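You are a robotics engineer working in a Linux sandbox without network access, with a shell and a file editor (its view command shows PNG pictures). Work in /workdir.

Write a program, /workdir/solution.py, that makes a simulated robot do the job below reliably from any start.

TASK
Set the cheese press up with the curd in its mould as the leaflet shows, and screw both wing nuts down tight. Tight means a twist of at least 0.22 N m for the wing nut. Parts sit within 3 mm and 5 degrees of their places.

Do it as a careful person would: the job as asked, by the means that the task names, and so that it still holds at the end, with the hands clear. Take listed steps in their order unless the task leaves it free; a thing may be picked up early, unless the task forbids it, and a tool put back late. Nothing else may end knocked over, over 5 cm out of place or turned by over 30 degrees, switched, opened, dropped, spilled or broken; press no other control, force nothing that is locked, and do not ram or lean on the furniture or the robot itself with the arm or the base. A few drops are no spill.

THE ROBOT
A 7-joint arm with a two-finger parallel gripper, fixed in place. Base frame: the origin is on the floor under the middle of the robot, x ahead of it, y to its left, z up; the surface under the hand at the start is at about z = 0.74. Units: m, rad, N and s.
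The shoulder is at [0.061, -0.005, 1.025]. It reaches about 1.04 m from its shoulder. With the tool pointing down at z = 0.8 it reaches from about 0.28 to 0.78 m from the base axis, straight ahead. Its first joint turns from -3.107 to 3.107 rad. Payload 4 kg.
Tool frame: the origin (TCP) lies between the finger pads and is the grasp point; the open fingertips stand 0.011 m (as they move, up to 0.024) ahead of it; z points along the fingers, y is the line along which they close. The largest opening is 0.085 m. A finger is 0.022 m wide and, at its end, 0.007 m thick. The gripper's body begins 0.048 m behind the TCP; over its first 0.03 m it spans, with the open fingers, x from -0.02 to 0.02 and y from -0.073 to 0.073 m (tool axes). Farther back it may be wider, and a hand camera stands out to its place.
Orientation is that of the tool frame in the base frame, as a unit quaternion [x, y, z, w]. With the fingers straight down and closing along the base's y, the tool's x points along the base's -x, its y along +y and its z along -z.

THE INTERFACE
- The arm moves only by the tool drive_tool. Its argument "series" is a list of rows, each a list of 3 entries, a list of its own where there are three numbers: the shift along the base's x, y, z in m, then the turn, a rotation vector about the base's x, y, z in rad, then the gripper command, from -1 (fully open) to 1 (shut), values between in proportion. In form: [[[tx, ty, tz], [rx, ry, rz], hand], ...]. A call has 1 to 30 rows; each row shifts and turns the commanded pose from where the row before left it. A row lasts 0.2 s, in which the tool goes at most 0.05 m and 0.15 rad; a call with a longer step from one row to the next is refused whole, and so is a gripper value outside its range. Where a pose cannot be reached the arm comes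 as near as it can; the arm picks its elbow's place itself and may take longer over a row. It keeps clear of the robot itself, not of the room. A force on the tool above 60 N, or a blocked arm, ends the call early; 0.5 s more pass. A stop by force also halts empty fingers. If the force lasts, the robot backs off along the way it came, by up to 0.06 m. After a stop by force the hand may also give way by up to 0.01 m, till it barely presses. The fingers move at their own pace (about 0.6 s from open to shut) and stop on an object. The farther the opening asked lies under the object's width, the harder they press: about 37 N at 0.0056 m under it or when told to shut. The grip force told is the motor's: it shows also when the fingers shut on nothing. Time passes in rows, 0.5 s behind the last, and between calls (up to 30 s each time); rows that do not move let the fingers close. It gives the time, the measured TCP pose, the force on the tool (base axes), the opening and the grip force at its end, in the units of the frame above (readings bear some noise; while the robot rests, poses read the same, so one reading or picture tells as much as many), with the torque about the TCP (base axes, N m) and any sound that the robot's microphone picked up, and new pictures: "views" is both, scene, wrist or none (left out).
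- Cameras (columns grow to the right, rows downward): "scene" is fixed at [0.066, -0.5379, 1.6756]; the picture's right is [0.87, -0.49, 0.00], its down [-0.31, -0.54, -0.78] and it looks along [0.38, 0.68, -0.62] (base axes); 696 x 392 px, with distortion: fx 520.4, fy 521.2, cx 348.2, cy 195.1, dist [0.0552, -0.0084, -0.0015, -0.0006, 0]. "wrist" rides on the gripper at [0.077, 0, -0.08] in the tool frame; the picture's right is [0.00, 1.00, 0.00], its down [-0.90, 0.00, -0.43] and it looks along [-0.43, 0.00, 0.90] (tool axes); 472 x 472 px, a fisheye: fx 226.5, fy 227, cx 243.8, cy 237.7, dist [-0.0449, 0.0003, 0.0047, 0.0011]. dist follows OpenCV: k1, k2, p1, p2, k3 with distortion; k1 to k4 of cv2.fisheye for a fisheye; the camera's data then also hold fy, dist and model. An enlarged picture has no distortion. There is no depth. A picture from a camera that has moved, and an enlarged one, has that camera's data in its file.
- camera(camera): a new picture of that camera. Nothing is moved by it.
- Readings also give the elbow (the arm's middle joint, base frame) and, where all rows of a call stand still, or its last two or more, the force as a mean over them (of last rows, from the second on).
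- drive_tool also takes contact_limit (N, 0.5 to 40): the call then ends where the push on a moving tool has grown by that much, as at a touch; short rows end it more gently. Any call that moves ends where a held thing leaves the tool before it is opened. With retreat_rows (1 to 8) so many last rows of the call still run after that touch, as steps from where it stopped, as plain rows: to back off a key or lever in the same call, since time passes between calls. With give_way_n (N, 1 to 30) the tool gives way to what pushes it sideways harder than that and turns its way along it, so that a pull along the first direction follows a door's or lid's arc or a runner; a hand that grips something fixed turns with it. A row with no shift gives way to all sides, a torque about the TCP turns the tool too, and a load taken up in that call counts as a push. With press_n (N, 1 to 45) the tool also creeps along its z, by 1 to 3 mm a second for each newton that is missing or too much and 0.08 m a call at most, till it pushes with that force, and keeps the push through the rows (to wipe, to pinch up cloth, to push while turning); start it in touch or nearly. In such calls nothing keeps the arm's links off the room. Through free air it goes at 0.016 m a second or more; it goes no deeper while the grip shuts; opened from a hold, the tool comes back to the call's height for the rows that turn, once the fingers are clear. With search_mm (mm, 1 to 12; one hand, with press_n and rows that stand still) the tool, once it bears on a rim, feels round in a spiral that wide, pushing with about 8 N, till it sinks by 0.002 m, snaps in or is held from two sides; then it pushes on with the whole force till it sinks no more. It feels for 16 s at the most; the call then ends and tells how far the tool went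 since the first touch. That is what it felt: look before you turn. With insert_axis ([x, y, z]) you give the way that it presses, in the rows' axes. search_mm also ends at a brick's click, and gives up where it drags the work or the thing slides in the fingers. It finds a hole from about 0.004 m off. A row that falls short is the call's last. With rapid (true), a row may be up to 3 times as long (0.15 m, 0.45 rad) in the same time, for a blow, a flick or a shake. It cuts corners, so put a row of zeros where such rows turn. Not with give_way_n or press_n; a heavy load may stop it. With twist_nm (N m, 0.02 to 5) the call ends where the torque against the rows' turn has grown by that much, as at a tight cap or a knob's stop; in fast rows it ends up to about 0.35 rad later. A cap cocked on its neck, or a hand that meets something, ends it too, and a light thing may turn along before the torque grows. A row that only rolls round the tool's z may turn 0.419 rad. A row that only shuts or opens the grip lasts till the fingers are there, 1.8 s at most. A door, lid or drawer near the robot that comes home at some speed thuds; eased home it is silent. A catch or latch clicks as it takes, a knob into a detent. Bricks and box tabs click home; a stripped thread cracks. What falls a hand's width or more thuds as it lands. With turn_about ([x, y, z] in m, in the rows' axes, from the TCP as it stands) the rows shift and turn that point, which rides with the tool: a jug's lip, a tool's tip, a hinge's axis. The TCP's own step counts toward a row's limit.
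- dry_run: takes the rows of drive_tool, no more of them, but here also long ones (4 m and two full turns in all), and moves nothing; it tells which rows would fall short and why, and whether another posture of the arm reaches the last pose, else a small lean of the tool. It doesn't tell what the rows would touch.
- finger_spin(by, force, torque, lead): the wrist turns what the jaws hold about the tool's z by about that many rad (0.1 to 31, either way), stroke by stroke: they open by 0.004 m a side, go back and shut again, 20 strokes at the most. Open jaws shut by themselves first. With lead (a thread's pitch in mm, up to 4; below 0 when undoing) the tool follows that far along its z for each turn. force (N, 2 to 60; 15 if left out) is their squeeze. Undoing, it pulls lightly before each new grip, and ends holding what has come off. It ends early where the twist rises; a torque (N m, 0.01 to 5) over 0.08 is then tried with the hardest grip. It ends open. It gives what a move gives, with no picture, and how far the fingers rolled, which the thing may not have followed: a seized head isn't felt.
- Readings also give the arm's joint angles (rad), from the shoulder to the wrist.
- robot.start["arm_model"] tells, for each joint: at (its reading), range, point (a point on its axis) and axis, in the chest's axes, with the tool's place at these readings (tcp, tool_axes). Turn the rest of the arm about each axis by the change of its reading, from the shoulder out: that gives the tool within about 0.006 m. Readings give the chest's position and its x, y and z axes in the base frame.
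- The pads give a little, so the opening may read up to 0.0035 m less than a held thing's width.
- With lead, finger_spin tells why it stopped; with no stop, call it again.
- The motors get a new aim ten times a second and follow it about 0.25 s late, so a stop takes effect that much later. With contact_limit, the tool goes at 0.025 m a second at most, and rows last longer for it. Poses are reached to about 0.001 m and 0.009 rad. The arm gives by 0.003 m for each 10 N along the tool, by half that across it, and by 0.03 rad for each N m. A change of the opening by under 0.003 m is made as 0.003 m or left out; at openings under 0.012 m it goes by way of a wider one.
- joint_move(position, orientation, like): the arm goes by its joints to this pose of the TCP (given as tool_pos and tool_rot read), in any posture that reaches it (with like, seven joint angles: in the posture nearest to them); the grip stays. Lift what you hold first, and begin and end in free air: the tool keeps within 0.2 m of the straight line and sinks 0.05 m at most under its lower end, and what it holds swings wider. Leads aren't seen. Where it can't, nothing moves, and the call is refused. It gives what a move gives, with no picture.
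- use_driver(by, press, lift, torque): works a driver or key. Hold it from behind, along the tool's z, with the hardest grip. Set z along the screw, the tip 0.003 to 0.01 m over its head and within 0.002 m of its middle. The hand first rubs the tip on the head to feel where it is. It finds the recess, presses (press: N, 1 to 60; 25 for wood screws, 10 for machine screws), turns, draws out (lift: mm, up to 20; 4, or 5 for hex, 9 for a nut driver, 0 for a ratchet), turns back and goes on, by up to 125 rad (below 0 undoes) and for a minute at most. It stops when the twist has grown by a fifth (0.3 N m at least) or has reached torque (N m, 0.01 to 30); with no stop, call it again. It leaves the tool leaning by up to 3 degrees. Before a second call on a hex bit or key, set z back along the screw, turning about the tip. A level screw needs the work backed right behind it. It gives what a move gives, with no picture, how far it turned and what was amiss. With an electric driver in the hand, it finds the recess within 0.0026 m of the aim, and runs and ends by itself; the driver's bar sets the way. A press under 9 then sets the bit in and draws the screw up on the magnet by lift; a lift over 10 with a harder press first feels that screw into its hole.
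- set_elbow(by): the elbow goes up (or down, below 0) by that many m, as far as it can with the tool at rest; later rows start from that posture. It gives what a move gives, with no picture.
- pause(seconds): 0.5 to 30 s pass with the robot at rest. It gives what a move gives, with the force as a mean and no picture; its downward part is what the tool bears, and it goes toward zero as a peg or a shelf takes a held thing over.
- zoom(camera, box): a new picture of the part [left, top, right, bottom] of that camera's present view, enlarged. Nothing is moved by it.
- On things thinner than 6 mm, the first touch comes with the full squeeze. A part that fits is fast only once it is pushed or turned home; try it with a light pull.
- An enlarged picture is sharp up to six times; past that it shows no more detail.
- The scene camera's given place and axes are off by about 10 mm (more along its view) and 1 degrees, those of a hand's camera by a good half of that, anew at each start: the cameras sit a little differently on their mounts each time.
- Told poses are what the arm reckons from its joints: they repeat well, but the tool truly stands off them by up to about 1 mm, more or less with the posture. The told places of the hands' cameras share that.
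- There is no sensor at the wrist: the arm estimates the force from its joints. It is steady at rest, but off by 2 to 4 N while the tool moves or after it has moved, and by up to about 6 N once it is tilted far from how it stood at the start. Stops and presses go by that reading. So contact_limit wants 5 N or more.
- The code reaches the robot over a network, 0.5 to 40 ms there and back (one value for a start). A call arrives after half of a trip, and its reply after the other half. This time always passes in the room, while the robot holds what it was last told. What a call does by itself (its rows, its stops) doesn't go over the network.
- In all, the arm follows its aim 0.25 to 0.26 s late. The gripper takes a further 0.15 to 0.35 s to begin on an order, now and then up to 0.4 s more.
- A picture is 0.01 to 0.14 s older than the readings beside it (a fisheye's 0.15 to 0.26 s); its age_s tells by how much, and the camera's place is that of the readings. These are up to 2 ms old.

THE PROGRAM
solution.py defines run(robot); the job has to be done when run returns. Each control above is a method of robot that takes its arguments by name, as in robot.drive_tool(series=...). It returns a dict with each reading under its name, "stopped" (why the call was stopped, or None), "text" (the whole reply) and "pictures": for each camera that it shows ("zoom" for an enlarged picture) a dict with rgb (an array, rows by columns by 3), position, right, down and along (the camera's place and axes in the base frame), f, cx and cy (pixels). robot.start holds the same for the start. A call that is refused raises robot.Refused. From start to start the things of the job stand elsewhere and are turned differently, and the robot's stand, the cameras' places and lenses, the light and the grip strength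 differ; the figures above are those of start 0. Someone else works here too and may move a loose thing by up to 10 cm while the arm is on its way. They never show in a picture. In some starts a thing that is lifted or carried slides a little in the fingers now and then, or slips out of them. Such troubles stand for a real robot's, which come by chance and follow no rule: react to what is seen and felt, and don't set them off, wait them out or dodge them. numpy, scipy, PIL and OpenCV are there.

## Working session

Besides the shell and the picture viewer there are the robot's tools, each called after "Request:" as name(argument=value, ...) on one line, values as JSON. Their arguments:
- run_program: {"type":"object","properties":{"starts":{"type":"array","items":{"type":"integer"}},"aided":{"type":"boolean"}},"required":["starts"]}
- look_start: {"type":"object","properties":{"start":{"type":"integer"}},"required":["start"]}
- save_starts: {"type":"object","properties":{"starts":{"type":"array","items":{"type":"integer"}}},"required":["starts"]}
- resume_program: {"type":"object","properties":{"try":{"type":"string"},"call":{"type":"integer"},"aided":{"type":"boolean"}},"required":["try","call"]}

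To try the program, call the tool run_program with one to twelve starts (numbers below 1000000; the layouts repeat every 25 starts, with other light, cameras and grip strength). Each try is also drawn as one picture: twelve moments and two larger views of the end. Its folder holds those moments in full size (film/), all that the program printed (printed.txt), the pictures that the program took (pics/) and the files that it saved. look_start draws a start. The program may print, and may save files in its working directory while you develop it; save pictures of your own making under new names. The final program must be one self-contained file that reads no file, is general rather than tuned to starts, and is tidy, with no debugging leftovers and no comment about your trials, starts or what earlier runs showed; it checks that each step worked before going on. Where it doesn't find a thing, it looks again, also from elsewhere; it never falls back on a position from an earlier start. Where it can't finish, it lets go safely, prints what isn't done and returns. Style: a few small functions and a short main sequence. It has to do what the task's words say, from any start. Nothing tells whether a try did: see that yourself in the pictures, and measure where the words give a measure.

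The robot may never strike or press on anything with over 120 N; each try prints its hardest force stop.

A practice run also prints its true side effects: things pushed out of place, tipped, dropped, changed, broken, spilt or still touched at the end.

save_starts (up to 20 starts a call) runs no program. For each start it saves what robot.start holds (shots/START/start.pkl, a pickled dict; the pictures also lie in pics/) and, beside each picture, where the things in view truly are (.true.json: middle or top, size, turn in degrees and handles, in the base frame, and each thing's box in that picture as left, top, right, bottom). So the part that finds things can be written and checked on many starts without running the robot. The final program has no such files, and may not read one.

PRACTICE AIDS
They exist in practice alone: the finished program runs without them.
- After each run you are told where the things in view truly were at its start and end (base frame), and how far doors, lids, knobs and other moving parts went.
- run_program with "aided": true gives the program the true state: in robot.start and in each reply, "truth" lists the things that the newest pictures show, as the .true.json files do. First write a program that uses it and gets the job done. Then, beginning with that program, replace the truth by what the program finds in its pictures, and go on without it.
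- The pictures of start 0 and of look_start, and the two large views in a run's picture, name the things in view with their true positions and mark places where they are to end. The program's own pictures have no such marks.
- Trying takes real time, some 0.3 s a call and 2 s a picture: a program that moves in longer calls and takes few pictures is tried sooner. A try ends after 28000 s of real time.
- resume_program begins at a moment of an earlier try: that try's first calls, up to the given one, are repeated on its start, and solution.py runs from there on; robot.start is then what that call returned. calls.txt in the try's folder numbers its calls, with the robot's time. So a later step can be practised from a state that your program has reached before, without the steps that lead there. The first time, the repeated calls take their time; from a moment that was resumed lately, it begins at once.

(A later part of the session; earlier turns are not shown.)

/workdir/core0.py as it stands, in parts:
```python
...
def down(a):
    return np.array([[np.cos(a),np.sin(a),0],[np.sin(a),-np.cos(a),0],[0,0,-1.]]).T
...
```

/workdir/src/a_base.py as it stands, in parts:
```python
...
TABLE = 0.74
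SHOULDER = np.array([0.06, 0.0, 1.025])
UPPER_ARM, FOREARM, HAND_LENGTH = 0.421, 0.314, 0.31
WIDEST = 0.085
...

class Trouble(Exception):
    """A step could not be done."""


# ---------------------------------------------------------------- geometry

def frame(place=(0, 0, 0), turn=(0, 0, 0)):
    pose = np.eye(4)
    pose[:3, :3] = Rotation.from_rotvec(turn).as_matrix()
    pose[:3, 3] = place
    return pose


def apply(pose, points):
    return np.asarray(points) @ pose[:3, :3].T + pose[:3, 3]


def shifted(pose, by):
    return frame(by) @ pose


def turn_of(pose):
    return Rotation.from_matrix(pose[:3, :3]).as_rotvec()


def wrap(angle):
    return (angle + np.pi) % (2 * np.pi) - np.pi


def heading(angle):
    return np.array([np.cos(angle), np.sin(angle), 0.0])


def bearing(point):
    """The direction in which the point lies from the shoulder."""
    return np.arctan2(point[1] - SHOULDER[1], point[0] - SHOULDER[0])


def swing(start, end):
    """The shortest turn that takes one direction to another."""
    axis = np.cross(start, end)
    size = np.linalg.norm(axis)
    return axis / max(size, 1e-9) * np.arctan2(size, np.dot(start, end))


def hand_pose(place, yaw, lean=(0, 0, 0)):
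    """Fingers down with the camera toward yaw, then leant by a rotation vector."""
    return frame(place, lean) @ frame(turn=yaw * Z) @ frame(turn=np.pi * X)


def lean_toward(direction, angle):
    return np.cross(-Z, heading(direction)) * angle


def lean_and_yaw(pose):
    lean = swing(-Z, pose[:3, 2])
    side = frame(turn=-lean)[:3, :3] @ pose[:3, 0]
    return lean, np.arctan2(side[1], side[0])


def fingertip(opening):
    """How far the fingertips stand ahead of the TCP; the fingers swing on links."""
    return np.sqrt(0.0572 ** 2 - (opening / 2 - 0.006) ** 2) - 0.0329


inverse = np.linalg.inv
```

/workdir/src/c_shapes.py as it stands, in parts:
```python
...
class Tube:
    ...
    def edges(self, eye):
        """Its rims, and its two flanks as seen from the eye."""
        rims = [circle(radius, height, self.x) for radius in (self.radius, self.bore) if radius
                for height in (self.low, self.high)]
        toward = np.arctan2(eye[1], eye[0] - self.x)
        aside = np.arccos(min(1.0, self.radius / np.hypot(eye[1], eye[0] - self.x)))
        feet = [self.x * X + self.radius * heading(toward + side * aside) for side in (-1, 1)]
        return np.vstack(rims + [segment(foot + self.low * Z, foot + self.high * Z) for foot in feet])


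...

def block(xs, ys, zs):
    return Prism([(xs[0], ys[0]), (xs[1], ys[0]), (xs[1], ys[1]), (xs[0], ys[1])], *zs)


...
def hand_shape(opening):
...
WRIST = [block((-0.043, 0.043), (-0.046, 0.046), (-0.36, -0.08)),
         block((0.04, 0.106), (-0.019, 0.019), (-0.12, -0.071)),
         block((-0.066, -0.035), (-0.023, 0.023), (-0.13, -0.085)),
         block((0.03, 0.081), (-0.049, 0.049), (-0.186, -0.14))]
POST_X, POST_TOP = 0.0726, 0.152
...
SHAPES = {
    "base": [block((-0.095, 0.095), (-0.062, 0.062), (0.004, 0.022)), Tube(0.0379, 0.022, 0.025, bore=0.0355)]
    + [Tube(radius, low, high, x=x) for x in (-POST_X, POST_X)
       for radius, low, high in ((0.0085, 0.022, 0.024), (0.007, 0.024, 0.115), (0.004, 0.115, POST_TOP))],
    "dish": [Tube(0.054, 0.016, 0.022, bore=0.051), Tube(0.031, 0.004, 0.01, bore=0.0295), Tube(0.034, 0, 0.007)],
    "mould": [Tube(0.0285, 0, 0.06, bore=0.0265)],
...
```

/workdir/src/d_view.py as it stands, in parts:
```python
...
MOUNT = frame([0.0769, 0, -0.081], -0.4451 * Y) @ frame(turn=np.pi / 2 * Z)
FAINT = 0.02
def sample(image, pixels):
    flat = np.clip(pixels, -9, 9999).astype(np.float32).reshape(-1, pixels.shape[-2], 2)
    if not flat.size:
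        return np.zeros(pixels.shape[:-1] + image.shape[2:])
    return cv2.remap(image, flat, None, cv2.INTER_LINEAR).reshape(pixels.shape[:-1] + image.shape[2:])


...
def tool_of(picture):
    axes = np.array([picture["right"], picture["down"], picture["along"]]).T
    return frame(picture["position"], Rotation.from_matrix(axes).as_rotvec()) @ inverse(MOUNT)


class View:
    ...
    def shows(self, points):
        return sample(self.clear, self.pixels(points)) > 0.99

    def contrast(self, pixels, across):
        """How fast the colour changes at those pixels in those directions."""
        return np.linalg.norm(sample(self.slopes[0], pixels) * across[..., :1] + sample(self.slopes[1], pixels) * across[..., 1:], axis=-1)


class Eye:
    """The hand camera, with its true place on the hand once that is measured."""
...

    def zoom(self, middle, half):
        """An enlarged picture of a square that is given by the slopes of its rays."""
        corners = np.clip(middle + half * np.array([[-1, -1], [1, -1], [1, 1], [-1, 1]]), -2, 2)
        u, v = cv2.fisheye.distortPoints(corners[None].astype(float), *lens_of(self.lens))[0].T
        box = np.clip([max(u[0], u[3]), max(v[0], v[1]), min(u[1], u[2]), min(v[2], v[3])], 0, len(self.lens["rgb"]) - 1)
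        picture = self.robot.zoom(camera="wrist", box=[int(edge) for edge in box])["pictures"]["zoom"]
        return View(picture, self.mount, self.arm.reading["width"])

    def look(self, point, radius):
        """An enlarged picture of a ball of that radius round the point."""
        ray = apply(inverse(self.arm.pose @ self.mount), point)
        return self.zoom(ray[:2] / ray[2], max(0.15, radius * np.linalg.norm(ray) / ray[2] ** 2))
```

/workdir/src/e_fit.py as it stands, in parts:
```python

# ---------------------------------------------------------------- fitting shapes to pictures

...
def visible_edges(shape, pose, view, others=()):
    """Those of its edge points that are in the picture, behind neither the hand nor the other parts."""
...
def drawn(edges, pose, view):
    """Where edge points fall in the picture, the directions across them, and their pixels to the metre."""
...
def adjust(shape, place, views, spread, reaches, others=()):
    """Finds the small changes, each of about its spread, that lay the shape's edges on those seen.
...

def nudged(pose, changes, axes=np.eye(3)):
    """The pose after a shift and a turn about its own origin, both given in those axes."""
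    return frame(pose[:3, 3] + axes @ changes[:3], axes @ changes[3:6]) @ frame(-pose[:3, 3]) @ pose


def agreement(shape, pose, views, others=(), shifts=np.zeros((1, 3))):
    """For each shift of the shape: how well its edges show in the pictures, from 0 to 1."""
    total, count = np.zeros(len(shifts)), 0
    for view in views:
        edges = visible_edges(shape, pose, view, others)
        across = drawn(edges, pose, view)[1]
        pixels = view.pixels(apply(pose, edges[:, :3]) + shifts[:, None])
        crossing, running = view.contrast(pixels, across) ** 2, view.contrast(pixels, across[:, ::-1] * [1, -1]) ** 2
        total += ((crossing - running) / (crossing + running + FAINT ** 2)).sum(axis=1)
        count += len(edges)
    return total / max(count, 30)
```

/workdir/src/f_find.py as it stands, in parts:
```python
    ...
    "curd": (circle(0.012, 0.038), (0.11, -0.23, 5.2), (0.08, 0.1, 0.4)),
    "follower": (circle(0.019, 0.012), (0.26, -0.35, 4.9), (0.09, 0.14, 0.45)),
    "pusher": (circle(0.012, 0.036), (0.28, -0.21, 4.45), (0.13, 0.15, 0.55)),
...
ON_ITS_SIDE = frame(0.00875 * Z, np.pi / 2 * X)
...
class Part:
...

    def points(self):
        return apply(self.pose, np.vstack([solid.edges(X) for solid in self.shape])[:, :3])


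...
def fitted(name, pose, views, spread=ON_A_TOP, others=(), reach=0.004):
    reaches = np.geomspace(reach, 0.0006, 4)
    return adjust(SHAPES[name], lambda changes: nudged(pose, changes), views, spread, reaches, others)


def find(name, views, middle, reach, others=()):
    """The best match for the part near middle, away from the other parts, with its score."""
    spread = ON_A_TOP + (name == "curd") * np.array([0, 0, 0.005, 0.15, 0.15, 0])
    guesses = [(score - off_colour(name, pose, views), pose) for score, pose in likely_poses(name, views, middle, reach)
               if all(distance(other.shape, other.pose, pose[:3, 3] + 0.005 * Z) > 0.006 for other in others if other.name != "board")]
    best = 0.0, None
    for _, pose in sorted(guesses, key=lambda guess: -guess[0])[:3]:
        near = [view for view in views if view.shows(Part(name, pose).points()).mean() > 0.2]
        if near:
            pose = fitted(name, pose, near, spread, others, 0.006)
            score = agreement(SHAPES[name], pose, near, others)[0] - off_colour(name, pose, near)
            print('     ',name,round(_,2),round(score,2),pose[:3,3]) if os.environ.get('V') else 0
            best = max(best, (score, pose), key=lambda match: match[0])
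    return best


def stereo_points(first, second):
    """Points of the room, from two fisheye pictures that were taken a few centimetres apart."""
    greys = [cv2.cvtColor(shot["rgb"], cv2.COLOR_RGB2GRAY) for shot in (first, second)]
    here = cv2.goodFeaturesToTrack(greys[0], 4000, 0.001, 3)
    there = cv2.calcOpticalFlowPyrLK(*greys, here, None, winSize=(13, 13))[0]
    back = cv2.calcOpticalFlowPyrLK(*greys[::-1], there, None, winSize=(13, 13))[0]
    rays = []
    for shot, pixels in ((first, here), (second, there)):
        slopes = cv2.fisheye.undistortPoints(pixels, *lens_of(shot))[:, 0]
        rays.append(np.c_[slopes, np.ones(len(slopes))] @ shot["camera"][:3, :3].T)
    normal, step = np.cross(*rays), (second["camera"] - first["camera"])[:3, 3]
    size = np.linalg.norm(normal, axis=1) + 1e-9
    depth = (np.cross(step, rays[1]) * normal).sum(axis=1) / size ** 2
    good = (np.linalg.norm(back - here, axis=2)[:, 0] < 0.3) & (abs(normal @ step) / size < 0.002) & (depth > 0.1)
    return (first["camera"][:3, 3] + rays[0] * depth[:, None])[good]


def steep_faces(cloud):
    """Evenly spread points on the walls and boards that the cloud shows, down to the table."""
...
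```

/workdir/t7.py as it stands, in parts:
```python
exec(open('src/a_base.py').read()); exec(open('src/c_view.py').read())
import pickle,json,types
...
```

```bash
cd /workdir && cat > src/b_arm.py <<'E'


# ---------------------------------------------------------------- the arm

def route(start, goal, step=0.04, long_way=False):
    """Poses along a straight line to the goal, turning the short or the long way round."""
    (lean0, yaw0), (lean1, yaw1) = lean_and_yaw(start), lean_and_yaw(goal)
    shift, turn = (goal - start)[:3, 3], wrap(yaw1 - yaw0)
    turn -= long_way * np.copysign(2 * np.pi, turn)
    rows = max(np.linalg.norm(shift) / step, (abs(turn) + np.linalg.norm(lean1 - lean0)) / 0.125)
    return [hand_pose(start[:3, 3] + t * shift, yaw0 + t * turn, lean0 + t * (lean1 - lean0))
            for t in np.linspace(0, 1, int(rows) + 2)[1:]]


def wrist_of(pose):
    return pose[:3, 3] - HAND_LENGTH * pose[:3, 2] - SHOULDER


def pulled_in(pose):
    """The pose, brought as much nearer to the robot as the arm's length asks for."""
    wrist = wrist_of(pose)
    excess = np.hypot(*wrist[:2]) - np.sqrt(0.722 ** 2 - wrist[2] ** 2)
    return shifted(pose, -max(0.0, excess) * heading(np.arctan2(wrist[1], wrist[0])))


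def strain(pose):
    """How near the arm, with its elbow up, comes to its limits at this pose; 0 is at ease."""
    wrist = wrist_of(pose)
    stretch, out = np.linalg.norm(wrist), heading(np.arctan2(wrist[1], wrist[0]))
    drop = np.arccos(np.clip((FOREARM ** 2 + stretch ** 2 - UPPER_ARM ** 2) / (2 * FOREARM * stretch), -1, 1))
    slope = np.arcsin(wrist[2] / stretch) - drop
    forearm = np.cos(slope) * out + np.sin(slope) * Z
    hinge = swing(forearm, pose[:3, 2])
    bend = np.linalg.norm(hinge)
    twist = np.arccos(np.clip(hinge @ np.cross(Z, out) / (bend + 1e-9), -1, 1))
    roll = np.arctan2(pose[:3, 0] @ hinge, pose[:3, 0] @ np.cross(pose[:3, 2], hinge))
    excess = [(stretch - 0.7) / 0.015, (stretch - 0.726) / 0.001, (0.33 - stretch) / 0.02,
              (0.5 - bend) / 0.2, (bend - 1.75) / 0.1, (twist - 2.0) / 0.3, (abs(roll) - 2.2) / 0.25]
    return (np.maximum(excess, 0) ** 2).sum()


class Arm:
    """Drives the tool and keeps track of the pose and the opening that were asked for."""

    def __init__(self, robot):
        self.robot = robot
        self.reading = robot.start
        self.aim = self.pose
        self.opening = WIDEST

    @property
    def pose(self):
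        return frame(self.reading["tool_pos"], Rotation.from_quat(self.reading["tool_rot"]).as_rotvec())

    def follow(self, poses, **limits):
        """Runs through the poses; returns why it ended early, or None."""
        hand = float(np.clip(1 - 2 * self.opening / WIDEST, -1, 1))
        for first in range(0, len(poses), 30):
            rows = []
            for pose in poses[first:first + 30]:
                rows.append([list((pose - self.aim)[:3, 3]), list(turn_of(pose @ inverse(self.aim))), hand])
                self.aim = pose
            self.reading = self.robot.drive_tool(series=rows, **limits)
            why = self.reading["stopped"] or ("out of reach" if "out of reach" in self.reading["text"] else None)
            if why:
                self.aim = self.pose
                return why
            lag = np.r_[(self.pose - self.aim)[:3, 3], turn_of(self.pose @ inverse(self.aim))]
            self.aim = nudged(self.aim, 0.3 * lag)
        return None

    def move(self, goal, step=0.04, **limits):
        return self.follow(route(self.aim, goal, step), **limits)

    def grip(self, opening):
        self.opening = opening
        self.follow([self.aim])
        return self.reading["width"]

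    def rest(self):
        self.reading = self.robot.pause(seconds=0.5)
E
python3 - <<'E'
s=open('src/e_fit.py').read()
a=s.index('def nudged'); b=s.index('def agreement')
nud=s[a:b]; s=s[:a]+s[b:]
a=s.index('def agreement')
s=s[:a]+'''def agreement(shape, pose, views, others=()):
    """How well the shape's edges show in the pictures, from 0 to 1."""
    scores = []
    for view in views:
        pixels, across, _ = drawn(visible_edges(shape, pose, view, others), pose, view)
        crossing, running = view.contrast(pixels, across) ** 2, view.contrast(pixels, across[:, ::-1] * [1, -1]) ** 2
        scores.extend((crossing - running) / (crossing + running + FAINT ** 2))
    return sum(scores) / max(len(scores), 30)
'''
open('src/e_fit.py','w').write(s)
s=open('src/a_base.py').read()
s=s.replace("def turn_of(",nud+"def turn_of(").replace('''class Trouble(Exception):
    """A step could not be done."""
''','''class Trouble(Exception):
    """A step could not be done."""


class Missed(Trouble):
    """A part is not where it should be; the step can be tried again."""
''')
open('src/a_base.py','w').write(s)
s=open('src/c_shapes.py').read()
s=s.replace("min(1.0, self.radius / np.hypot(eye[1], eye[0] - self.x))","self.radius / max(self.radius, np.hypot(eye[1], eye[0] - self.x))")
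s=s.replace('''def block(''','''class Placed:
    """A solid that stands at a pose within a larger shape."""

    def __init__(self, solid, pose):
        self.solid, self.pose, self.back = solid, pose, inverse(pose)

    def distance(self, points):
        return self.solid.distance(apply(self.back, points))

    def edges(self, eye):
        edges = self.solid.edges(apply(self.back, eye))
        return np.c_[apply(self.pose, edges[:, :3]), edges[:, 3:] @ self.pose[:3, :3].T]


def block(''')
open('src/c_shapes.py','w').write(s)
s=open('src/d_view.py').read()
s=s.replace('''    flat = np.clip(pixels, -9, 9999).astype(np.float32).reshape(-1, pixels.shape[-2], 2)
    if not flat.size:
        return np.zeros(pixels.shape[:-1] + image.shape[2:])
''','''    if not pixels.size:
        return np.zeros(pixels.shape[:-1] + image.shape[2:])
    flat = np.clip(pixels, -9, 9999).astype(np.float32).reshape(-1, pixels.shape[-2], 2)
''')
s=s.replace('''        picture = self.robot.zoom(''','''        self.arm.rest()
        picture = self.robot.zoom(''')
s=s.replace('''    def zoom(self''','''    def whole(self):
        self.arm.rest()
        return self.robot.camera(camera="wrist")["pictures"]["wrist"]

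    def zoom(self''')
open('src/d_view.py','w').write(s)
s=open('src/f_find.py').read()
s=s.replace("agreement(SHAPES[name], pose, near, others)[0]","agreement(SHAPES[name], pose, near, others)")
s=s.replace("""            print('     ',name,round(_,2),round(score,2),pose[:3,3]) if os.environ.get('V') else 0\n""","")
s=s.replace("def stereo_points(first, second):","def stereo_points(first, second, mount):")
s=s.replace('''    rays = []
    for shot, pixels in ((first, here), (second, there)):
''','''    cameras, rays = [tool_of(shot) @ mount for shot in (first, second)], []
    for shot, camera, pixels in zip((first, second), cameras, (here, there)):
''').replace('shot["camera"][:3, :3].T','camera[:3, :3].T').replace('(second["camera"] - first["camera"])','(cameras[1] - cameras[0])').replace('first["camera"]','cameras[0]')
s=s.replace('''    def points(self):
        return apply(self.pose, np.vstack([solid.edges(X) for solid in self.shape])[:, :3])
''','''    def clouds(self):
        """Points on each of its solids."""
        return [apply(self.pose, np.vstack([solid.edges(eye)[:, :3] for eye in (X, Y)])[::2]) for solid in self.shape]
''').replace("view.shows(Part(name, pose).points())","view.shows(np.vstack(Part(name, pose).clouds()))")
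open('src/f_find.py','w').write(s)
E
cat > src/g_plan.py <<'E'


# ---------------------------------------------------------------- planning

# For each part: its width in the fingers, the opening asked to hold it, the openings to take it and to
# let it go, and how high the fingertips stay over its underside.
GRIPS = {
    "dish": (0.004, 0.0, 0.03, 0.02, None),
    "mould": (0.057, 0.052, 0.077, 0.07, 0.038),
    "curd": (0.047, 0.044, 0.07, 0.06, 0.024),
    "follower": (0.018, 0.01, 0.04, 0.026, 0.016),
    "pusher": (0.04, 0.032, 0.06, 0.052, 0.02),
    "bar": (0.03, 0.022, 0.05, 0.042, 0.003),
    "washer": (0.025, 0.017, 0.045, 0.036, 0.0015),
    "nut": (0.0414, 0.033, 0.06, 0.054, 0.0015),
}
OVERHEAD = 0.99
ALL_ROUND = np.radians(np.arange(0, 360, 15))


def pitched_grasp(width, height, pitch):
    """The hand astride the z axis, closing along y and leant about it, with its lowest corner at that height."""
    tips = np.array([0.012 * np.sin(pitch), 0, height + 0.011 * abs(np.sin(pitch))])
    return hand_pose(tips, 0, lean_toward(0, pitch)) @ frame(-fingertip(width) * Z)


def grasps(part):
    """The hand's poses in the part's frame, each with a price, and the turns of the part that make no difference."""
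    width, height = GRIPS[part.name][0], GRIPS[part.name][4]
    if part.name == "dish":
        rim = frame([0, 0.0525, 0.022], -0.45 * X) @ frame(0.011 * Z)
        return [(0, rim @ hand_pose(0 * Z, yaw)) for yaw in (0, np.pi)], ALL_ROUND
    pitches, own, spins = np.radians([0, 8, 16, 24, 32, 40, -10, -20]), np.eye(4), ALL_ROUND
    if part.name == "bar":
        spins = [0, np.pi]
    elif part.name == "nut" and part.pose[2, 2] > 0.7:
        own, spins = frame(0.008 * Z, np.pi / 2 * Z), [0, np.pi]
    elif part.name == "nut":
        pitches, spins = np.radians([0, -12, -24, -36, 10, 20]), [0 if part.pose[2, 1] > 0 else np.pi]
        own = inverse(ON_ITS_SIDE) @ frame(-0.0157 * Y, -np.pi / 2 * Z)
    return [(4 * pitch ** 2, own @ pitched_grasp(width, height, pitch)) for pitch in pitches], spins


def backed_off(pose, by=0.03):
    return pose @ frame(-by * Z)


def overhead(pose):
    return pulled_in(shifted(pose, max(0.0, OVERHEAD - pose[2, 3]) * Z))


class Clutter:
    """The points round a place that the hand has to keep clear of."""

    def __init__(self, room, parts, place):
        clouds = [room] + [cloud for part in parts for cloud in part.clouds()]
        clouds = [cloud[np.linalg.norm(cloud - place, axis=1) < 0.42] for cloud in clouds]
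        clouds = [np.vstack([clouds[0], 9 * Z])] + [cloud for cloud in clouds[1:] if len(cloud)]
        self.points, self.starts = np.vstack(clouds), np.cumsum([0] + [len(cloud) for cloud in clouds[:-1]])

    def gaps(self, shape, pose):
        """The gap to each solid, to the room (less a margin for its rough measure) and to the table."""
        gaps = np.minimum.reduceat(distance(shape, pose, self.points), self.starts)
        lowest = min(apply(pose, np.vstack(solid.rings))[:, 2].min() for solid in WRIST)
        return np.r_[gaps[0] - 0.012, gaps[1:], lowest - TABLE - 0.005]

    def price(self, shape, pose):
        gaps = self.gaps(shape, pose)
        return ((np.maximum(0.016 - gaps, 0) / 0.008) ** 2).sum() + 30 * (gaps < 0.001).sum()


def best_pose(poses, clutter, opening):
    """The price and the index of the pose that is easiest to reach and has most room."""
    shape, best = hand_shape(opening) + WRIST, (np.inf, 0)
    prices = [strain(pose) + strain(shifted(pose, 0.05 * Z)) / 4 for pose in poses]
    for index in np.argsort(prices):
        if prices[index] < best[0]:
            crowding = max(clutter.price(shape, pose) for pose in (poses[index], backed_off(poses[index])))
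            best = min(best, (prices[index] + crowding, index))
    return best


def flight(start, goal, room, opening):
    """Poses from one overhead pose to another; the hand turns where there is most room for it."""
    here, there = start[:3, 3], goal[:3, 3]
    middle = (here + there) / 2
    shape, clutter, best = hand_shape(opening) + WRIST, Clutter(room, [], middle), (np.inf, None)
    for via in (middle, here, there, middle - 0.1 * heading(bearing(middle)), middle + 0.1 * heading(bearing(middle))):
        before, after = shifted(start, via - here), shifted(goal, via - there)
        for long_way in (False, True):
            poses = route(start, before) + route(before, after, long_way=long_way) + route(after, goal)
            poses = [pulled_in(pose) for pose in poses]
            price = 0.02 * len(poses) + max(map(strain, poses))
            if price < best[0]:
                price += max(clutter.price(shape, pose) for pose in poses[::3])
                best = min(best, (price, poses), key=lambda choice: choice[0])
    return best[1]
E
cat > src/h_cell.py <<'E'


# ---------------------------------------------------------------- the work

# For each part: how high it sits over the table, how far above that it first meets the press, and the part
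# that centres it.
SEATS = {
    "dish": (0.022, 0.003, "base"),
    "mould": (0.029, 0.004, "dish"),
    "curd": (0.029, 0.06, "mould"),
    "follower": (0.067, 0.022, "mould"),
    "pusher": (0.079, 0.024, "follower"),
    "bar": (0.115, 0.037, "base"),
    "washer": (0.133, 0.019, "base"),
    "nut": (0.148, 0.004, "base"),
}
KIT = ["dish", "mould", "curd", "bar", "follower", "washer", "washer", "nut", "nut", "pusher", "board"]
IN_THE_HAND = np.array([0.003, 0.001, 0.003, 0.03, 0.08, 0.03])
SURE = 0.3


class Cell:
    """The robot, with what it knows of the room, the press and the loose parts."""

    def __init__(self, robot):
        self.robot, self.arm = robot, Arm(robot)
        self.eye = Eye(robot, self.arm)
        self.room, self.press, self.loose = np.zeros((0, 3)), None, []
        self.centres = {"base": np.zeros(3)}
        self.held, self.hold = None, None

    def others(self, part):
        return [other for other in [self.press] + self.loose if other is not part]

    def drive(self, poses, **limits):
        """Runs through poses in free air, and checks that nothing was met or lost on the way."""
        for _ in range(4):
            why = self.arm.follow(poses, **limits)
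            if not why:
                return
            if self.held:
                self.check_hold([self.eye.look(apply(self.arm.pose, self.hold[:3, 3]), 0.06)])
            if "left the tool" not in why:
                raise Missed(f"the arm stopped: {why}")
            nearest = np.argmin([np.linalg.norm(pose - self.arm.aim) for pose in poses])
            poses = route(self.arm.aim, poses[nearest]) + poses[nearest + 1:]
        raise Missed("the part does not stay in the fingers")

    def rise(self):
        if self.arm.aim[2, 3] < OVERHEAD - 0.003:
            top = shifted(self.arm.aim, (OVERHEAD - self.arm.aim[2, 3]) * Z)
            self.drive([pulled_in(pose) for pose in route(self.arm.aim, top, 0.03)])

    def fly(self, goal):
        self.rise()
        self.drive(flight(self.arm.aim, overhead(goal), self.room, self.arm.opening))

    def lower(self, goal):
        self.drive([pulled_in(pose) for pose in route(self.arm.aim, goal, 0.01)[:-1]] + [goal], contact_limit=10)

    def look_down(self, far, direction, aside=0.0):
        """Puts the camera over a point of the table, looking straight down."""
        place = SHOULDER + (far - 0.035) * heading(direction) + aside * heading(direction + np.pi / 2) + 0.045 * Z
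        goal = hand_pose(place, direction, lean_toward(direction, 0.445))
        self.drive(route(self.arm.aim, goal)) if aside else self.fly(goal)

    def find_press(self):
        scene = self.robot.start["pictures"]["scene"]
        ahead = bearing(scene["position"] + scene["along"] * (TABLE - scene["position"][2]) / scene["along"][2])
        for turn in (0, -0.35, 0.25, -0.7):
            self.look_down(0.52, ahead + turn)
            view = self.eye.zoom(np.array([0, -0.3]), 0.75)
            score, pose = find("base", [view], SHOULDER + 0.62 * heading(ahead + turn), 0.3)
            if score > 0.4:
                return Part("base", pose)
        raise Trouble("the press base is not to be seen")

    def calibrate(self, views):
        """Measures the camera's place on the hand, from pictures of the base from all sides."""
        def place(changes):
            self.eye.mount = nudged(MOUNT, changes[3:])
            for view in views:
                view.camera = view.tool @ self.eye.mount
            return nudged(self.press.pose, np.r_[changes[:2], 0, 0, 0, changes[2]])

        spread = [0.01, 0.01, 0.05] + [0.006] * 3 + [0.012] * 3
        self.press.pose = adjust(self.press.shape, place, views, spread, (0.012, 0.007, 0.004, 0.002, 0.001, 0.0006))

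    def survey(self):
        """Finds the base, the walls and boards round it, and the loose parts."""
        self.press = self.find_press()
        ahead, views, pairs = bearing(self.press.place), [], []
        for far, turn in ((0.43, 0.3), (0.62, 0.25), (0.62, -0.27), (0.43, -0.33)):
            self.look_down(far, ahead + turn)
            views.append(self.eye.zoom(np.array([0, -0.2]), 0.58))
            if far > 0.5:
                first = self.eye.whole()
                self.look_down(far, ahead + turn, -0.035 * np.sign(turn))
                pairs.append((first, self.eye.whole()))
        close = []
        for roll in (-1.7, 0, 1.5, 2.5):
            self.fly(backed_off(hand_pose(self.press.place + 0.02 * Z, ahead + roll, lean_toward(ahead, 0.3)), 0.245))
            close.append(self.eye.look(self.press.place + 0.05 * Z, 0.115))
        self.calibrate(views + close)
        cloud = np.vstack([stereo_points(*pair, self.eye.mount) for pair in pairs])
        near = np.linalg.norm(cloud - self.press.place, axis=1) < 0.7
        self.room = steep_faces(cloud[near & (cloud[:, 2] > TABLE + 0.03)])
        for name in KIT:
            score, pose = find(name, views, self.press.place, 0.42, self.others(None))
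            if score > 0.2:
                self.loose.append(Part(name, pose))

    def seat(self, name, side=0):
        """Where the part belongs; side is the post, for washers and nuts."""
        height, _, guide = SEATS[name]
        return self.press.pose @ frame(self.centres[guide] * [1, 1, 0] + [side * POST_X, 0, height])

    def plan(self, part, seat):
        """The hand's poses to take the part and to let it go in its seat."""
        choices, spins = grasps(part)
        seat = shifted(seat, 0.038 * (part.name == "curd") * Z)
        at_part, at_seat = (Clutter(self.room, self.others(part), pose[:3, 3]) for pose in (part.pose, seat))
        best = np.inf, None, None
        for price, grasp in choices:
            takes = [part.pose @ frame(turn=spin * Z) @ grasp for spin in spins]
            puts = [seat @ frame(turn=spin * Z) @ grasp for spin in (spins if part.name == "bar" else ALL_ROUND)]
            if price < best[0]:
                take_price, take = best_pose(takes, at_part, GRIPS[part.name][2])
                put_price, put = best_pose(puts, at_seat, GRIPS[part.name][3])
                best = min(best, (price + take_price + put_price, takes[take], puts[put]), key=lambda choice: choice[0])
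        self.price = best[0]
        return best[1:]

    def sight(self, part, views=()):
        """Looks for the part where it was, then round about; returns how far it is from there."""
        size, before = np.linalg.norm(np.vstack(part.clouds()) - part.place, axis=1).max(), part.place
        for reach in (0.015, 0.13):
            view = self.eye.look(part.place + 0.01 * Z, size + reach)
            score, pose = find(part.name, [view], part.place, reach, self.others(part))
            if score > SURE:
                part.pose = pose
                return np.linalg.norm(part.place - before)
        raise Missed(f"the {part.name} is not where it was")

    def take(self, part, seat):
        """Picks the part up; returns the hand's pose for its seat."""
        self.arm.grip(GRIPS[part.name][2])
        for _ in range(4):
            self.fly(self.plan(part, seat)[0])
            if self.sight(part) > 0.015:
                continue
            take, put = self.plan(part, seat)
            self.fly(backed_off(take))
            self.lower(shifted(backed_off(take), 0.03 * Z))
            before = part.pose
            if self.sight(part) < 0.006:
                break
        else:
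            raise Missed(f"the {part.name} does not stay in its place")
        take = carried(part.name, before, part.pose) @ take
        self.lower(backed_off(take, 0.02))
        self.arm.move(take, 0.003, contact_limit=7)
        self.arm.grip(GRIPS[part.name][1])
        self.held, self.hold = part, inverse(self.arm.pose) @ part.pose
        return put

    def check_hold(self, views):
        """Measures how the part sits in the fingers."""
        part, tool = self.held, views[0].tool
        pose = adjust(part.shape, lambda changes: tool @ nudged(self.hold, changes), views, IN_THE_HAND, (0.003, 0.0018, 0.001, 0.0006))
        self.score = agreement(part.shape, pose, views)
        if self.score < SURE or self.arm.reading["width"] < GRIPS[part.name][0] - 0.0035:
            self.held = None
            raise Missed(f"the {part.name} is not in the fingers")
        part.pose, self.hold = pose, inverse(tool) @ pose

    def line_up(self, part, side):
        """Looks at the held part and the press together; returns the hand's pose that would seat it."""
        self.arm.rest()
        pose, seat = self.arm.pose @ self.hold, self.seat(part.name, side)
        size = np.linalg.norm(np.vstack(Part(part.name, np.eye(4)).clouds()), axis=1).max()
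        spots = [(-POST_X, 0, 0), (POST_X, 0, 0)] if part.name == "bar" else [(0, 0, 0)]
        views = [self.eye.look(apply(pose, spot), 0.04 if part.name == "bar" else size + 0.025) for spot in spots]
        self.check_hold(views)
        press = adjust(self.press.shape, lambda changes: nudged(self.press.pose, changes), views,
                       [0.002, 0.002, 0.0003, 0.001, 0.001, 0.005], (0.002, 0.001, 0.0006), [part])
        return carried(part.name, part.pose, press @ inverse(self.press.pose) @ seat) @ views[0].tool

    def put(self, part, side, goal):
        """Carries the held part to its seat, lowers it in and lets go."""
        entry = SEATS[part.name][1]
        self.fly(goal)
        goal = self.line_up(part, side)
        for _ in range(5):
            self.lower(shifted(goal, (entry + 0.008) * Z))
            goal = self.line_up(part, side)
            self.arm.move(shifted(goal, (entry + 0.004) * Z), 0.003)
            clutter, low = Clutter(self.room, [self.press], goal[:3, 3]), shifted(goal, 0.0003 * Z)
            while clutter.gaps(hand_shape(self.arm.reading["width"]), low)[1:].min() < 0.001:
                low = shifted(low, 0.001 * Z)
            self.arm.move(low, 0.002, contact_limit=6)
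            if self.arm.pose[2, 3] < low[2, 3] + 0.002:
                self.held = None
                self.arm.grip(GRIPS[part.name][3])
                self.arm.move(backed_off(self.arm.aim, 0.035), 0.01)
                return
        raise Trouble(f"the {part.name} does not go into its seat")

    def check_seat(self, part, side):
        """Looks from two heights whether the part sits where it belongs; it then counts as part of the press."""
        seat = self.seat(part.name, side)
        size = np.linalg.norm(np.vstack(Part(part.name, np.eye(4)).clouds()), axis=1).max()
        views = [self.eye.look(seat[:3, 3] + 0.015 * Z, size + 0.02)]
        self.rise()
        views.append(self.eye.look(self.press.place + 0.06 * Z, 0.11))
        part.pose = carried(part.name, part.pose, seat) @ part.pose
        self.press.pose = adjust(self.press.shape, lambda changes: nudged(self.press.pose, changes), views,
                                 [0.002, 0.002, 1e-5, 1e-5, 1e-5, 0.02], (0.003, 0.0018, 0.001, 0.0006), [part])
        part.pose = fitted(part.name, part.pose, views, [0.002, 0.002, 0.002, 0.03, 0.03, 0.1], [self.press], 0.002)
        self.score = agreement(part.shape, part.pose, views, [self.press])
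        self.off = inverse(self.seat(part.name, side)) @ part.pose
        within = inverse(self.press.pose) @ part.pose
        self.centres[part.name] = within[:3, 3]
        self.loose.remove(part)
        upright = carried(part.name, within, frame(np.r_[within[:2, 3], SEATS[part.name][0]])) @ within
        self.press.shape = self.press.shape + [Placed(solid, upright) for solid in part.shape]

    def install(self, name, side=0):
        seat = self.seat(name, side)
        part = min((part for part in self.loose if part.name == name), key=lambda part: np.linalg.norm(part.place - seat[:3, 3]))
        self.put(part, side, self.take(part, seat))
        self.check_seat(part, side)


def carried(name, pose, goal):
    """The least motion that brings the part from its pose to the goal, given its symmetry."""
    if name == "bar" or (name == "nut" and goal[2, 2] < 0.7):
        moves = [goal @ frame(turn=spin * Z) @ inverse(pose) for spin in (0, np.pi)]
        return max(moves, key=np.trace)
    return frame(goal[:3, 3], swing(pose[:3, 2], goal[:3, 2])) @ frame(-pose[:3, 3])


def run(robot):
    cell = Cell(robot)
    cell.survey()
    for name in ("dish", "mould", "curd", "follower", "pusher", "bar"):
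        cell.install(name)
    for side in (-1, 1):
        cell.install("washer", side)
    cell.install("nut", 1)
E
cat > dev.py <<'E'


# ================================================================ development wrapper
import pickle, traceback, time
np.set_printoptions(precision=1, suppress=True, linewidth=200)
NAMES={'press base':'base','whey dish':'dish','cheese mould':'mould','curd':'curd','follower disc':'follower','pusher block':'pusher','press bar':'bar','thick washer':'washer','wing nut':'nut','curd board':'board'}
HEIGHT={'base':.152,'dish':.022,'mould':.06,'curd':.038,'follower':.036,'pusher':.036,'bar':.018,'washer':.008,'board':.008,'nut':.023}
LOG=[]; LINES=[]; STATE={'n':0,'truth':[],'stack':[]}
def say(*a): LINES.append('%3d '%STATE['n']+' '.join(('%.2f'%x if isinstance(x,float) else str(x)) for x in a))
class Spy:
    def __init__(s,r): s.r=r; s.start=r.start; s.Refused=r.Refused
    def __getattr__(s,name):
        def call(**k):
            out=getattr(s.r,name)(**k); STATE['n']+=1
            if out.get('truth') and name in('zoom','camera'): STATE['truth']=out['truth']
            if out.get('stopped') or 'out of reach' in out['text']: say('   STOP',name,out.get('stopped') or out['text'][:160],out.get('wrist_force'))
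            if name in('zoom','camera'):
                c=STATE['cell']
                LOG.append(dict(n=STATE['n'],pic=list(out['pictures'].values())[0],truth=out.get('truth'),stack=list(STATE['stack']),width=c.arm.reading['width'],mount=c.eye.mount,q=c.arm.reading['joint angles'],
                    press=c.press and (c.press.pose,len(c.press.shape)),loose=[(p.name,p.pose) for p in c.loose],held=c.held and (c.held.name,c.hold)))
            return out
        return call
def err(part,pose=None):
    pose=part.pose if pose is None else pose
    c=apply(pose,HEIGHT[part.name]/2*Z); T=[t for t in STATE['truth'] if NAMES.get(t['name'])==part.name]
    if not T: return ''
    t=min(T,key=lambda t:np.linalg.norm(t['centre']-c))
    return 'err %s tilt %.0f/%.0f'%((c-t['centre'])*1e3,np.degrees(np.arccos(min(1,pose[2,2]))),t['tilt'])
def watch(name,after=None):
    f=getattr(Cell,name)
    def g(self,*a,**k):
        STATE['cell']=self; STATE['stack'].append(name+''.join(' '+getattr(x,'name',x) for x in a[:1] if isinstance(x,(str,Part))))
        try: out=f(self,*a,**k)
        except Trouble as e:
            if not hasattr(e,'told'): e.told=1; say('!!',name,e,getattr(self,'score',''))
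            raise
        finally: STATE['stack'].pop()
        if after: after(self,out,*a)
        return out
    setattr(Cell,name,g)
def deg(T): return np.degrees(np.arccos(-T[2,2])),np.degrees(wrap(lean_and_yaw(T)[1]-bearing(T[:3,3])))
_find=find
def find(*a,**k):
    out=_find(*a,**k); STATE.setdefault('scores',[]).append('%s %.2f'%(a[0],out[0])); return out
def scores(): return ' '.join(STATE.pop('scores',[]))
watch('survey',lambda c,o:say('survey',scores(),'room',len(c.room),'mount',(c.eye.mount-MOUNT)[:3,3]*1e3))
watch('plan',lambda c,o,p,s:say('plan',p.name,'price',float(c.price),'take %.0f/%.0f'%deg(o[0]),'put %.0f/%.0f'%deg(o[1])))
watch('sight',lambda c,o,p,*a:say('  sight',scores(),'moved %.1f'%(o*1e3),err(p)))
watch('take',lambda c,o,p,s:say('  took w %.1f g %.1f'%(c.arm.reading['width']*1e3,c.arm.reading['gripper_force']),np.array(c.arm.reading['joint angles'])))
_hold=Cell.check_hold
def check_hold(c,views):
    h=c.hold; _hold(c,views); say('  hold',float(c.score),'slid',(c.hold-h)[:3,3]*1e3,np.degrees(turn_of(c.hold@inverse(h))),err(c.held))
Cell.check_hold=check_hold; watch('check_hold')
watch('line_up',lambda c,o,p,s:say('  line',(o-c.arm.pose)[:3,3]*1e3,np.degrees(turn_of(o@inverse(c.arm.pose)))))
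watch('put',lambda c,o,p,*a:say('  put',np.array(c.arm.reading['joint angles'])))
watch('check_seat',lambda c,o,p,s:say('  seat',float(c.score),c.off[:3,3]*1e3,'tilt %.1f'%np.degrees(np.arccos(min(1,c.off[2,2]))),err(p),'press',err(c.press)))
watch('install')
_run=run
def run(robot):
    t=time.process_time()
    try: _run(Spy(robot))
    except Exception: say(traceback.format_exc()); print(traceback.format_exc()[-300:])
    open('log.txt','w').write('\n'.join(LINES)+'\n'); pickle.dump(dict(log=LOG,room=STATE['cell'].room),open('log.pkl','wb'))
    print('cpu %.0f'%(time.process_time()-t),*[l[:110] for l in LINES if '!!' in l],sep='\n')
E
cat > mk.sh <<'E'
#!/bin/sh
cd /workdir; cat src/[a-y]_*.py dev.py $1 > solution.py; python3 -m py_compile solution.py
E
chmod +x mk.sh; ./mk.sh
```

```text
(no output)
```

Request:
run_program(starts=[28], aided=true)

```text
start 28: the program ran to its end; ended at 480 s after 309 calls; force stops 0; side effects: press washer1 is still touched; picture: runs/016_start28/film.png
truly, at the start (base frame, m): press base middle [0.538, 0.272, 0.816], turned -95.0 degrees; whey dish middle [0.723, 0.544, 0.751], turned 171.0 degrees; cheese mould middle [0.527, 0.546, 0.77], turned 35.0 degrees; curd middle [0.408, 0.247, 0.759], turned -4.0 degrees; follower disc middle [0.602, 0.125, 0.758], turned -12.0 degrees; pusher block middle [0.498, 0.098, 0.758], turned -154.0 degrees; press bar middle [0.347, 0.247, 0.749], turned 92.0 degrees; thick washer middle [0.654, 0.195, 0.744], turned -173.0 degrees; thick washer middle [0.446, 0.023, 0.744], turned 180.0 degrees; wing nut middle [0.414, 0.16, 0.748], turned -100.0 degrees; wing nut middle [0.542, 0.03, 0.748], turned -133.0 degrees; curd board middle [0.383, 0.45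, 0.744], turned 90.0 degrees
truly, at the end (base frame, m): press base middle [0.538, 0.272, 0.816], turned -95.0 degrees; whey dish middle [0.538, 0.274, 0.773], turned 122.0 degrees; cheese mould middle [0.538, 0.275, 0.799], turned 95.0 degrees; follower disc middle [0.538, 0.276, 0.825], turned 12.0 degrees; pusher block middle [0.538, 0.276, 0.837], turned -65.0 degrees; press bar middle [0.537, 0.272, 0.864], turned -95.0 degrees; thick washer middle [0.532, 0.2, 0.877], turned -103.0 degrees; thick washer middle [0.543, 0.347, 0.896], turned 100.0 degrees; wing nut middle [0.414, 0.16, 0.748], turned -100.0 degrees; wing nut middle [0.542, 0.03, 0.748], turned -133.0 degrees; curd board middle [0.383, 0.45, 0.744], turned 90.0 degrees; cheese press leaflet middle [0.786, 0.239, 0.873], turned -90.0 degrees
truly, parts that move: blue mailer left outer wall turns from 90 (shut) to 0 (open) degrees: -0 at the start, -0 to -0 on the way, -0 at the end
   ~~~~~~~~^^^^^^^^^^^^^^^^^^^^^^^^^^^^^^^^^^^
  File "solution.py", line 974, in g
    try: out=f(self,*a,**k)
             ~^^^^^^^^^^^^^
  File "solution.py", line 898, in put
    raise Trouble(f"the {part.name} does not go into its seat")
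<run_path>.Trouble: the washer does not go into its seat

cpu 37
309 !! put the washer does not go into its seat 0.75
```

```bash
cd /workdir; grep -v '^  \|^Trace' runs/016_start28/log.txt | cut -c1-170
```

```text
 37 survey base 0.67 dish 0.75 mould 0.76 curd 0.94 bar 0.82 follower 0.81 washer 0.90 washer 0.85 nut 0.44 nut 0.32 pusher 0.75 board 0.94 room 589 mount [-2.1 -1.6  3.7
 38 plan dish price 2.33 take 26/64 put 26/20
 41   sight dish 0.62 moved 1.5 err [0.3 1.5 0.2] tilt 0/0
 41 plan dish price 2.33 take 26/64 put 26/20
 45   sight dish 0.57 moved 1.0 err [-0.1  0.8  0.8] tilt 0/0
 48   took w 3.5 g 18.3 [ 0.8  1.2 -0.2  0.7  0.5  0.8  0.8]
 53   hold 0.71 slid [ 0.1 -0.5 -1.7] [ 0.5 -1.3 -0.1] err [-0.8  2.   2.8] tilt 1/1
 53   line [   0.3   -1.5 -197.6] [ 0.6 -1.1  0.1]
 57   hold 0.63 slid [-1.5  0.5  2.1] [-0.4 -0.7 -0.1] err [ 0.3 -0.2  0.4] tilt 1/1
 57   line [ 0.1  0.9 -9.5] [ 1.  -0.5  0.2]
 61   put [ 1.   0.7  0.1  1.7  0.6  0.7 -0.4]
 66   seat 0.72 [2.4 0.9 2. ] tilt 0.8 err [-1.2  2.1  2.7] tilt 1/0 press err [-0.5  0.4  0.7] tilt 0/0
 67 plan mould price 0.44 take 8/-35 put 8/41
 70   sight mould 0.78 moved 1.8 err [0.4 0.6 0.2] tilt 0/0
 70 plan mould price 0.44 take 8/-37 put 8/41
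 74   sight mould 0.79 moved 0.6 err [0.1 1.1 0.1] tilt 0/0
 77   took w 56.9 g 21.5 [ 0.9  1.2  0.1  0.7  0.   1.2 -0.7]
 82   hold 0.87 slid [ 1.1  0.4 -3.2] [-0.3 -0.2 -0. ] err [-0.7  0.8  3.1] tilt 0/1
 82   line [   0.9   -1.5 -164.3] [ 0.2 -0.1  0.1]
 86   hold 0.87 slid [ 0.4 -0.1  0.1] [0.1 0.9 0. ] err [0.2 0.6 3.2] tilt 1/1
 86   line [ -1.   -0.2 -11.9] [-0.8  0.1  0.1]
 92   hold 0.86 slid [-0.1 -0.1 -0. ] [ 0.1 -0.1  0. ] err [-0.9  1.   3.7] tilt 0/0
 92   line [ -0.8   0.8 -11.7] [ 0.1 -0.3  0.2]
 98   hold 0.86 slid [-0.1 -0.  -0.1] [ 0.  -0.2  0. ] err [-0.5  0.7  3.3] tilt 0/1
 98   line [  0.2  -0.  -10.5] [0.3 0.1 0. ]
104   hold 0.86 slid [-0.1 -0.   0.1] [ 0.  0. -0.] err [-0.2  0.3  2.8] tilt 0/0
104   line [ -0.3  -0.2 -11. ] [-0.  -0.1  0.1]
108   put [ 0.3  0.7 -0.2  1.5  0.1  0.8  0.7]
113   seat 0.84 [ 0.7 -0.   3.3] tilt 0.2 err [-0.2  1.3  4. ] tilt 1/0 press err [-0.6  0.2  0.7] tilt 0/0
114 plan curd price 2.05 take 1/-33 put 0/-110
117   sight curd 0.93 moved 2.1 err [0.7 0.2 2.2] tilt 0/0
117 plan curd price 2.05 take 0/-24 put 0/-110
121   sight curd 0.84 moved 0.6 err [0.4 0.6 1.9] tilt 0/0
124   took w 45.6 g 2.1 [ 0.6  0.7 -0.   1.9  0.   0.6 -0.4]
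129   hold 0.82 slid [-2.6 -0.8  3.8] [-0.6  2.9 -0. ] err [-0.2  4.2 -2.1] tilt 2/0
129   line [  -0.2   -5.7 -170.2] [ 2.8 -0.1  0.1]
133   hold 0.82 slid [-0.1  0.   0.2] [ 0.2 -0.2 -0. ] err [-0.1  4.1 -1.4] tilt 1/3
133   line [  0.1   0.2 -67.6] [-0.5  0.1  0.1]
137   put [ 0.7  0.7  0.3  1.4 -0.3  1.1 -1.7]
142   seat 0.58 [-4.1 -0.   1.3] tilt 2.5 err [ 0.7 -0.6  2. ] tilt 3/0 press err [0.2 1.  0.7] tilt 0/0
143 plan follower price 2.91 take 0/46 put 0/56
146   sight follower 0.87 moved 1.2 err [ 0.  -0.2 -0.5] tilt 0/0
146 plan follower price 2.91 take 0/48 put 0/56
150   sight follower 0.67 moved 0.9 err [-0.7 -0.7 -0.2] tilt 0/0
153   took w 17.9 g 14.8 [ 0.1  0.9 -0.2  1.4  0.2  0.9  0.7]
158   hold 0.62 slid [-1.3 -1.1  0.4] [ 1.2  0.7 -0. ] err [-0.6 -1.9 -0.5] tilt 2/0
158   line [  -0.2    1.8 -141.6] [-0.9 -1.1  0.1]
162   hold 0.64 slid [ 2.6 -0.7  0.3] [ 0.8  6.3 -0. ] err [-0.3 -1.7 -1.5] tilt 7/1
162   line [ -1.   -0.1 -30. ] [-6.3 -0.1  0.1]
166   put [ 0.5  0.8 -0.2  1.3  0.3  1.2  0.7]
171   seat 0.79 [ 0.2 -0.5  0.4] tilt 0.1 err [-0.6  0.9  1.2] tilt 0/0 press err [-0.4  0.7  0.7] tilt 0/0
172 plan pusher price 0.27 take 0/-13 put 0/55
175   sight pusher 0.72 moved 2.6 err [-0.6  0.   0. ] tilt 0/0
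175 plan pusher price 0.27 take 0/-13 put 0/55
179   sight pusher 0.63 moved 0.5 err [-1.1  0.1 -0.2] tilt 0/0
182   took w 39.4 g 21.2 [ 0.3  0.7  0.1  1.8 -0.1  0.6 -0.2]
187   hold 0.83 slid [-0.6 -0.4  2.3] [ 0.4  0.7 -0. ] err [-0.6 -1.1  0.2] tilt 1/0
187   line [  -0.     0.3 -126.2] [-0.7 -0.6 -0. ]
191   hold 0.66 slid [ 0.  -0.2 -0.1] [ 0.3 -0.6 -0. ] err [-0.5 -0.9 -0. ] tilt 0/1
191   line [  0.   -1.5 -31.8] [ 0.6 -0.7 -0. ]
195   put [ 0.4  0.7 -0.3  1.4  0.2  1.1  0.8]
200   seat 0.77 [-0.3  0.3 -0.6] tilt 0.4 err [-0.8 -0.5  0.1] tilt 1/0 press err [-0.3  0.7  0.7] tilt 0/0
201 plan bar price 2.23 take 10/51 put 10/-124
204   sight bar 0.94 moved 0.4 err [-0.7  1.1  0.4] tilt 0/0
204 plan bar price 2.23 take 10/51 put 10/-124
208   sight bar 0.93 moved 1.5 err [-0.6 -0.4  0.8] tilt 0/0
211   took w 30.0 g 21.5 [ 0.7  0.7 -0.2  2.   0.4  0.7  0.4]
219   hold 0.88 slid [ 0.4 -0.3 -1.2] [-0.1  0.3  0.1] err [ 0.7 -0.4  1.9] tilt 1/0
219   line [  -0.9   -0.  -106. ] [ 0.3 -0.7  0.1]
225   hold 0.87 slid [ 0. -0. -0.] [ 0. -0.  0.] err [0.6 0.  2.3] tilt 0/1
225   line [  0.9  -0.9 -45.1] [-0.1 -0.2  0.1]
229   put [ 0.6  0.6  0.3  1.5 -0.4  1.  -1.8]
234   seat 0.80 [-0.7  0.6  1. ] tilt 0.2 err [ 0.5 -0.2  1.7] tilt 0/0 press err [0.2 0.7 0.7] tilt 0/0
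235 plan washer price 8.33 take 16/-18 put 16/48
238   sight washer 0.89 moved 1.3 err [-0.  -0.2  0.1] tilt 0/0
238 plan washer price 8.88 take 16/-18 put 16/48
242   sight washer 0.51 moved 0.7 err [-0.4  0.4  0.1] tilt 0/0
245   took w 25.7 g 21.2 [ 0.4  0.9  0.1  1.5  0.1  0.5 -0.5]
250   hold 0.90 slid [ 2.  -0.7 -3.4] [-0.2 -2.5 -0.1] err [-0.1  0.7  4.1] tilt 2/0
250   line [ -2.   -2.1 -92.9] [ 2.3 -0.6  0.1]
254   hold 0.82 slid [ 0.3 -0.  -0.4] [0.1 0.  0. ] err [-0.5  1.   4.6] tilt 0/2
254   line [ -0.7  -0.9 -27.4] [ 0.2 -0.3  0.1]
258   put [-0.1  0.5 -0.5  1.7 -0.1  0.8  1. ]
263   seat 0.90 [ 0.5 -0.2  5.4] tilt 1.0 err [-0.9  0.7  5.7] tilt 1/0 press err [-1.1  0.9  0.7] tilt 0/0
264 plan washer price 2.79 take 20/-3 put 20/-115
267   sight washer 0.60 moved 0.6 err [0.2 0.7 0.1] tilt 0/0
267 plan washer price 2.79 take 20/-4 put 20/-115
271   sight washer 0.51 moved 0.7 err [-0.5  0.8  0.2] tilt 0/0
274   took w 25.4 g 21.2 [ 0.   0.8 -0.1  1.7  0.   1.  -0.1]
279   hold 0.75 slid [ 1.1 -0.6 -0.8] [-0.5  3.5  0.2] err [ 0.9 -0.2  2.5] tilt 3/4
279   line [ -1.5   0.8 -88.2] [3.4 0.2 0.1]
283   hold 0.72 slid [ 0.3 -0.1 -0.4] [-0.1  0.4  0.1] err [ 0.8 -0.7  1.8] tilt 0/1
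283   line [  1.2  -0.9 -27.5] [ 0.6 -0.3  0. ]
285    STOP drive_tool stopped in row 6: the force on the tool changed by as much as was asked; the commanded pose now lies on the row's line, as far along as the tool go
289   hold 0.74 slid [ 0.1  0.  -0.2] [ 0.1  0.5 -0.1] err [ 0.5 -0.9  3.3] tilt 0/1
289   line [  0.5  -1.3 -26.8] [0.3 0.2 0. ]
291    STOP drive_tool stopped in row 5: the force on the tool changed by as much as was asked; the commanded pose now lies on the row's line, as far along as the tool go
295   hold 0.77 slid [-0.1  0.   0.1] [-0.1  0.2  0.1] err [ 0.4 -1.   2.2] tilt 1/1
295   line [  0.2  -0.2 -26.7] [-0.1 -0.5  0.1]
297    STOP drive_tool stopped in row 6: the force on the tool changed by as much as was asked; the commanded pose now lies on the row's line, as far along as the tool go
301   hold 0.74 slid [ 0.3 -0.  -0.1] [ 0.1  1.6 -0. ] err [ 0.7 -0.5  3.1] tilt 1/2
301   line [  0.6  -1.1 -26.8] [1.6 0.4 0.1]
303    STOP drive_tool stopped in row 5: the force on the tool changed by as much as was asked; the commanded pose now lies on the row's line, as far along as the tool go
307   hold 0.75 slid [ 0.2  0.  -0.2] [ 0.   0.6 -0. ] err [ 0.5 -1.   2.3] tilt 0/1
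307   line [  0.3  -0.5 -27. ] [0.5 0.1 0.1]
309    STOP drive_tool stopped in row 5: the force on the tool changed by as much as was asked; the commanded pose now lies on the row's line, as far along as the tool go
309 !! put the washer does not go into its seat 0.75
309 Traceback (most recent call last):
<run_path>.Trouble: the washer does not go into its seat
```

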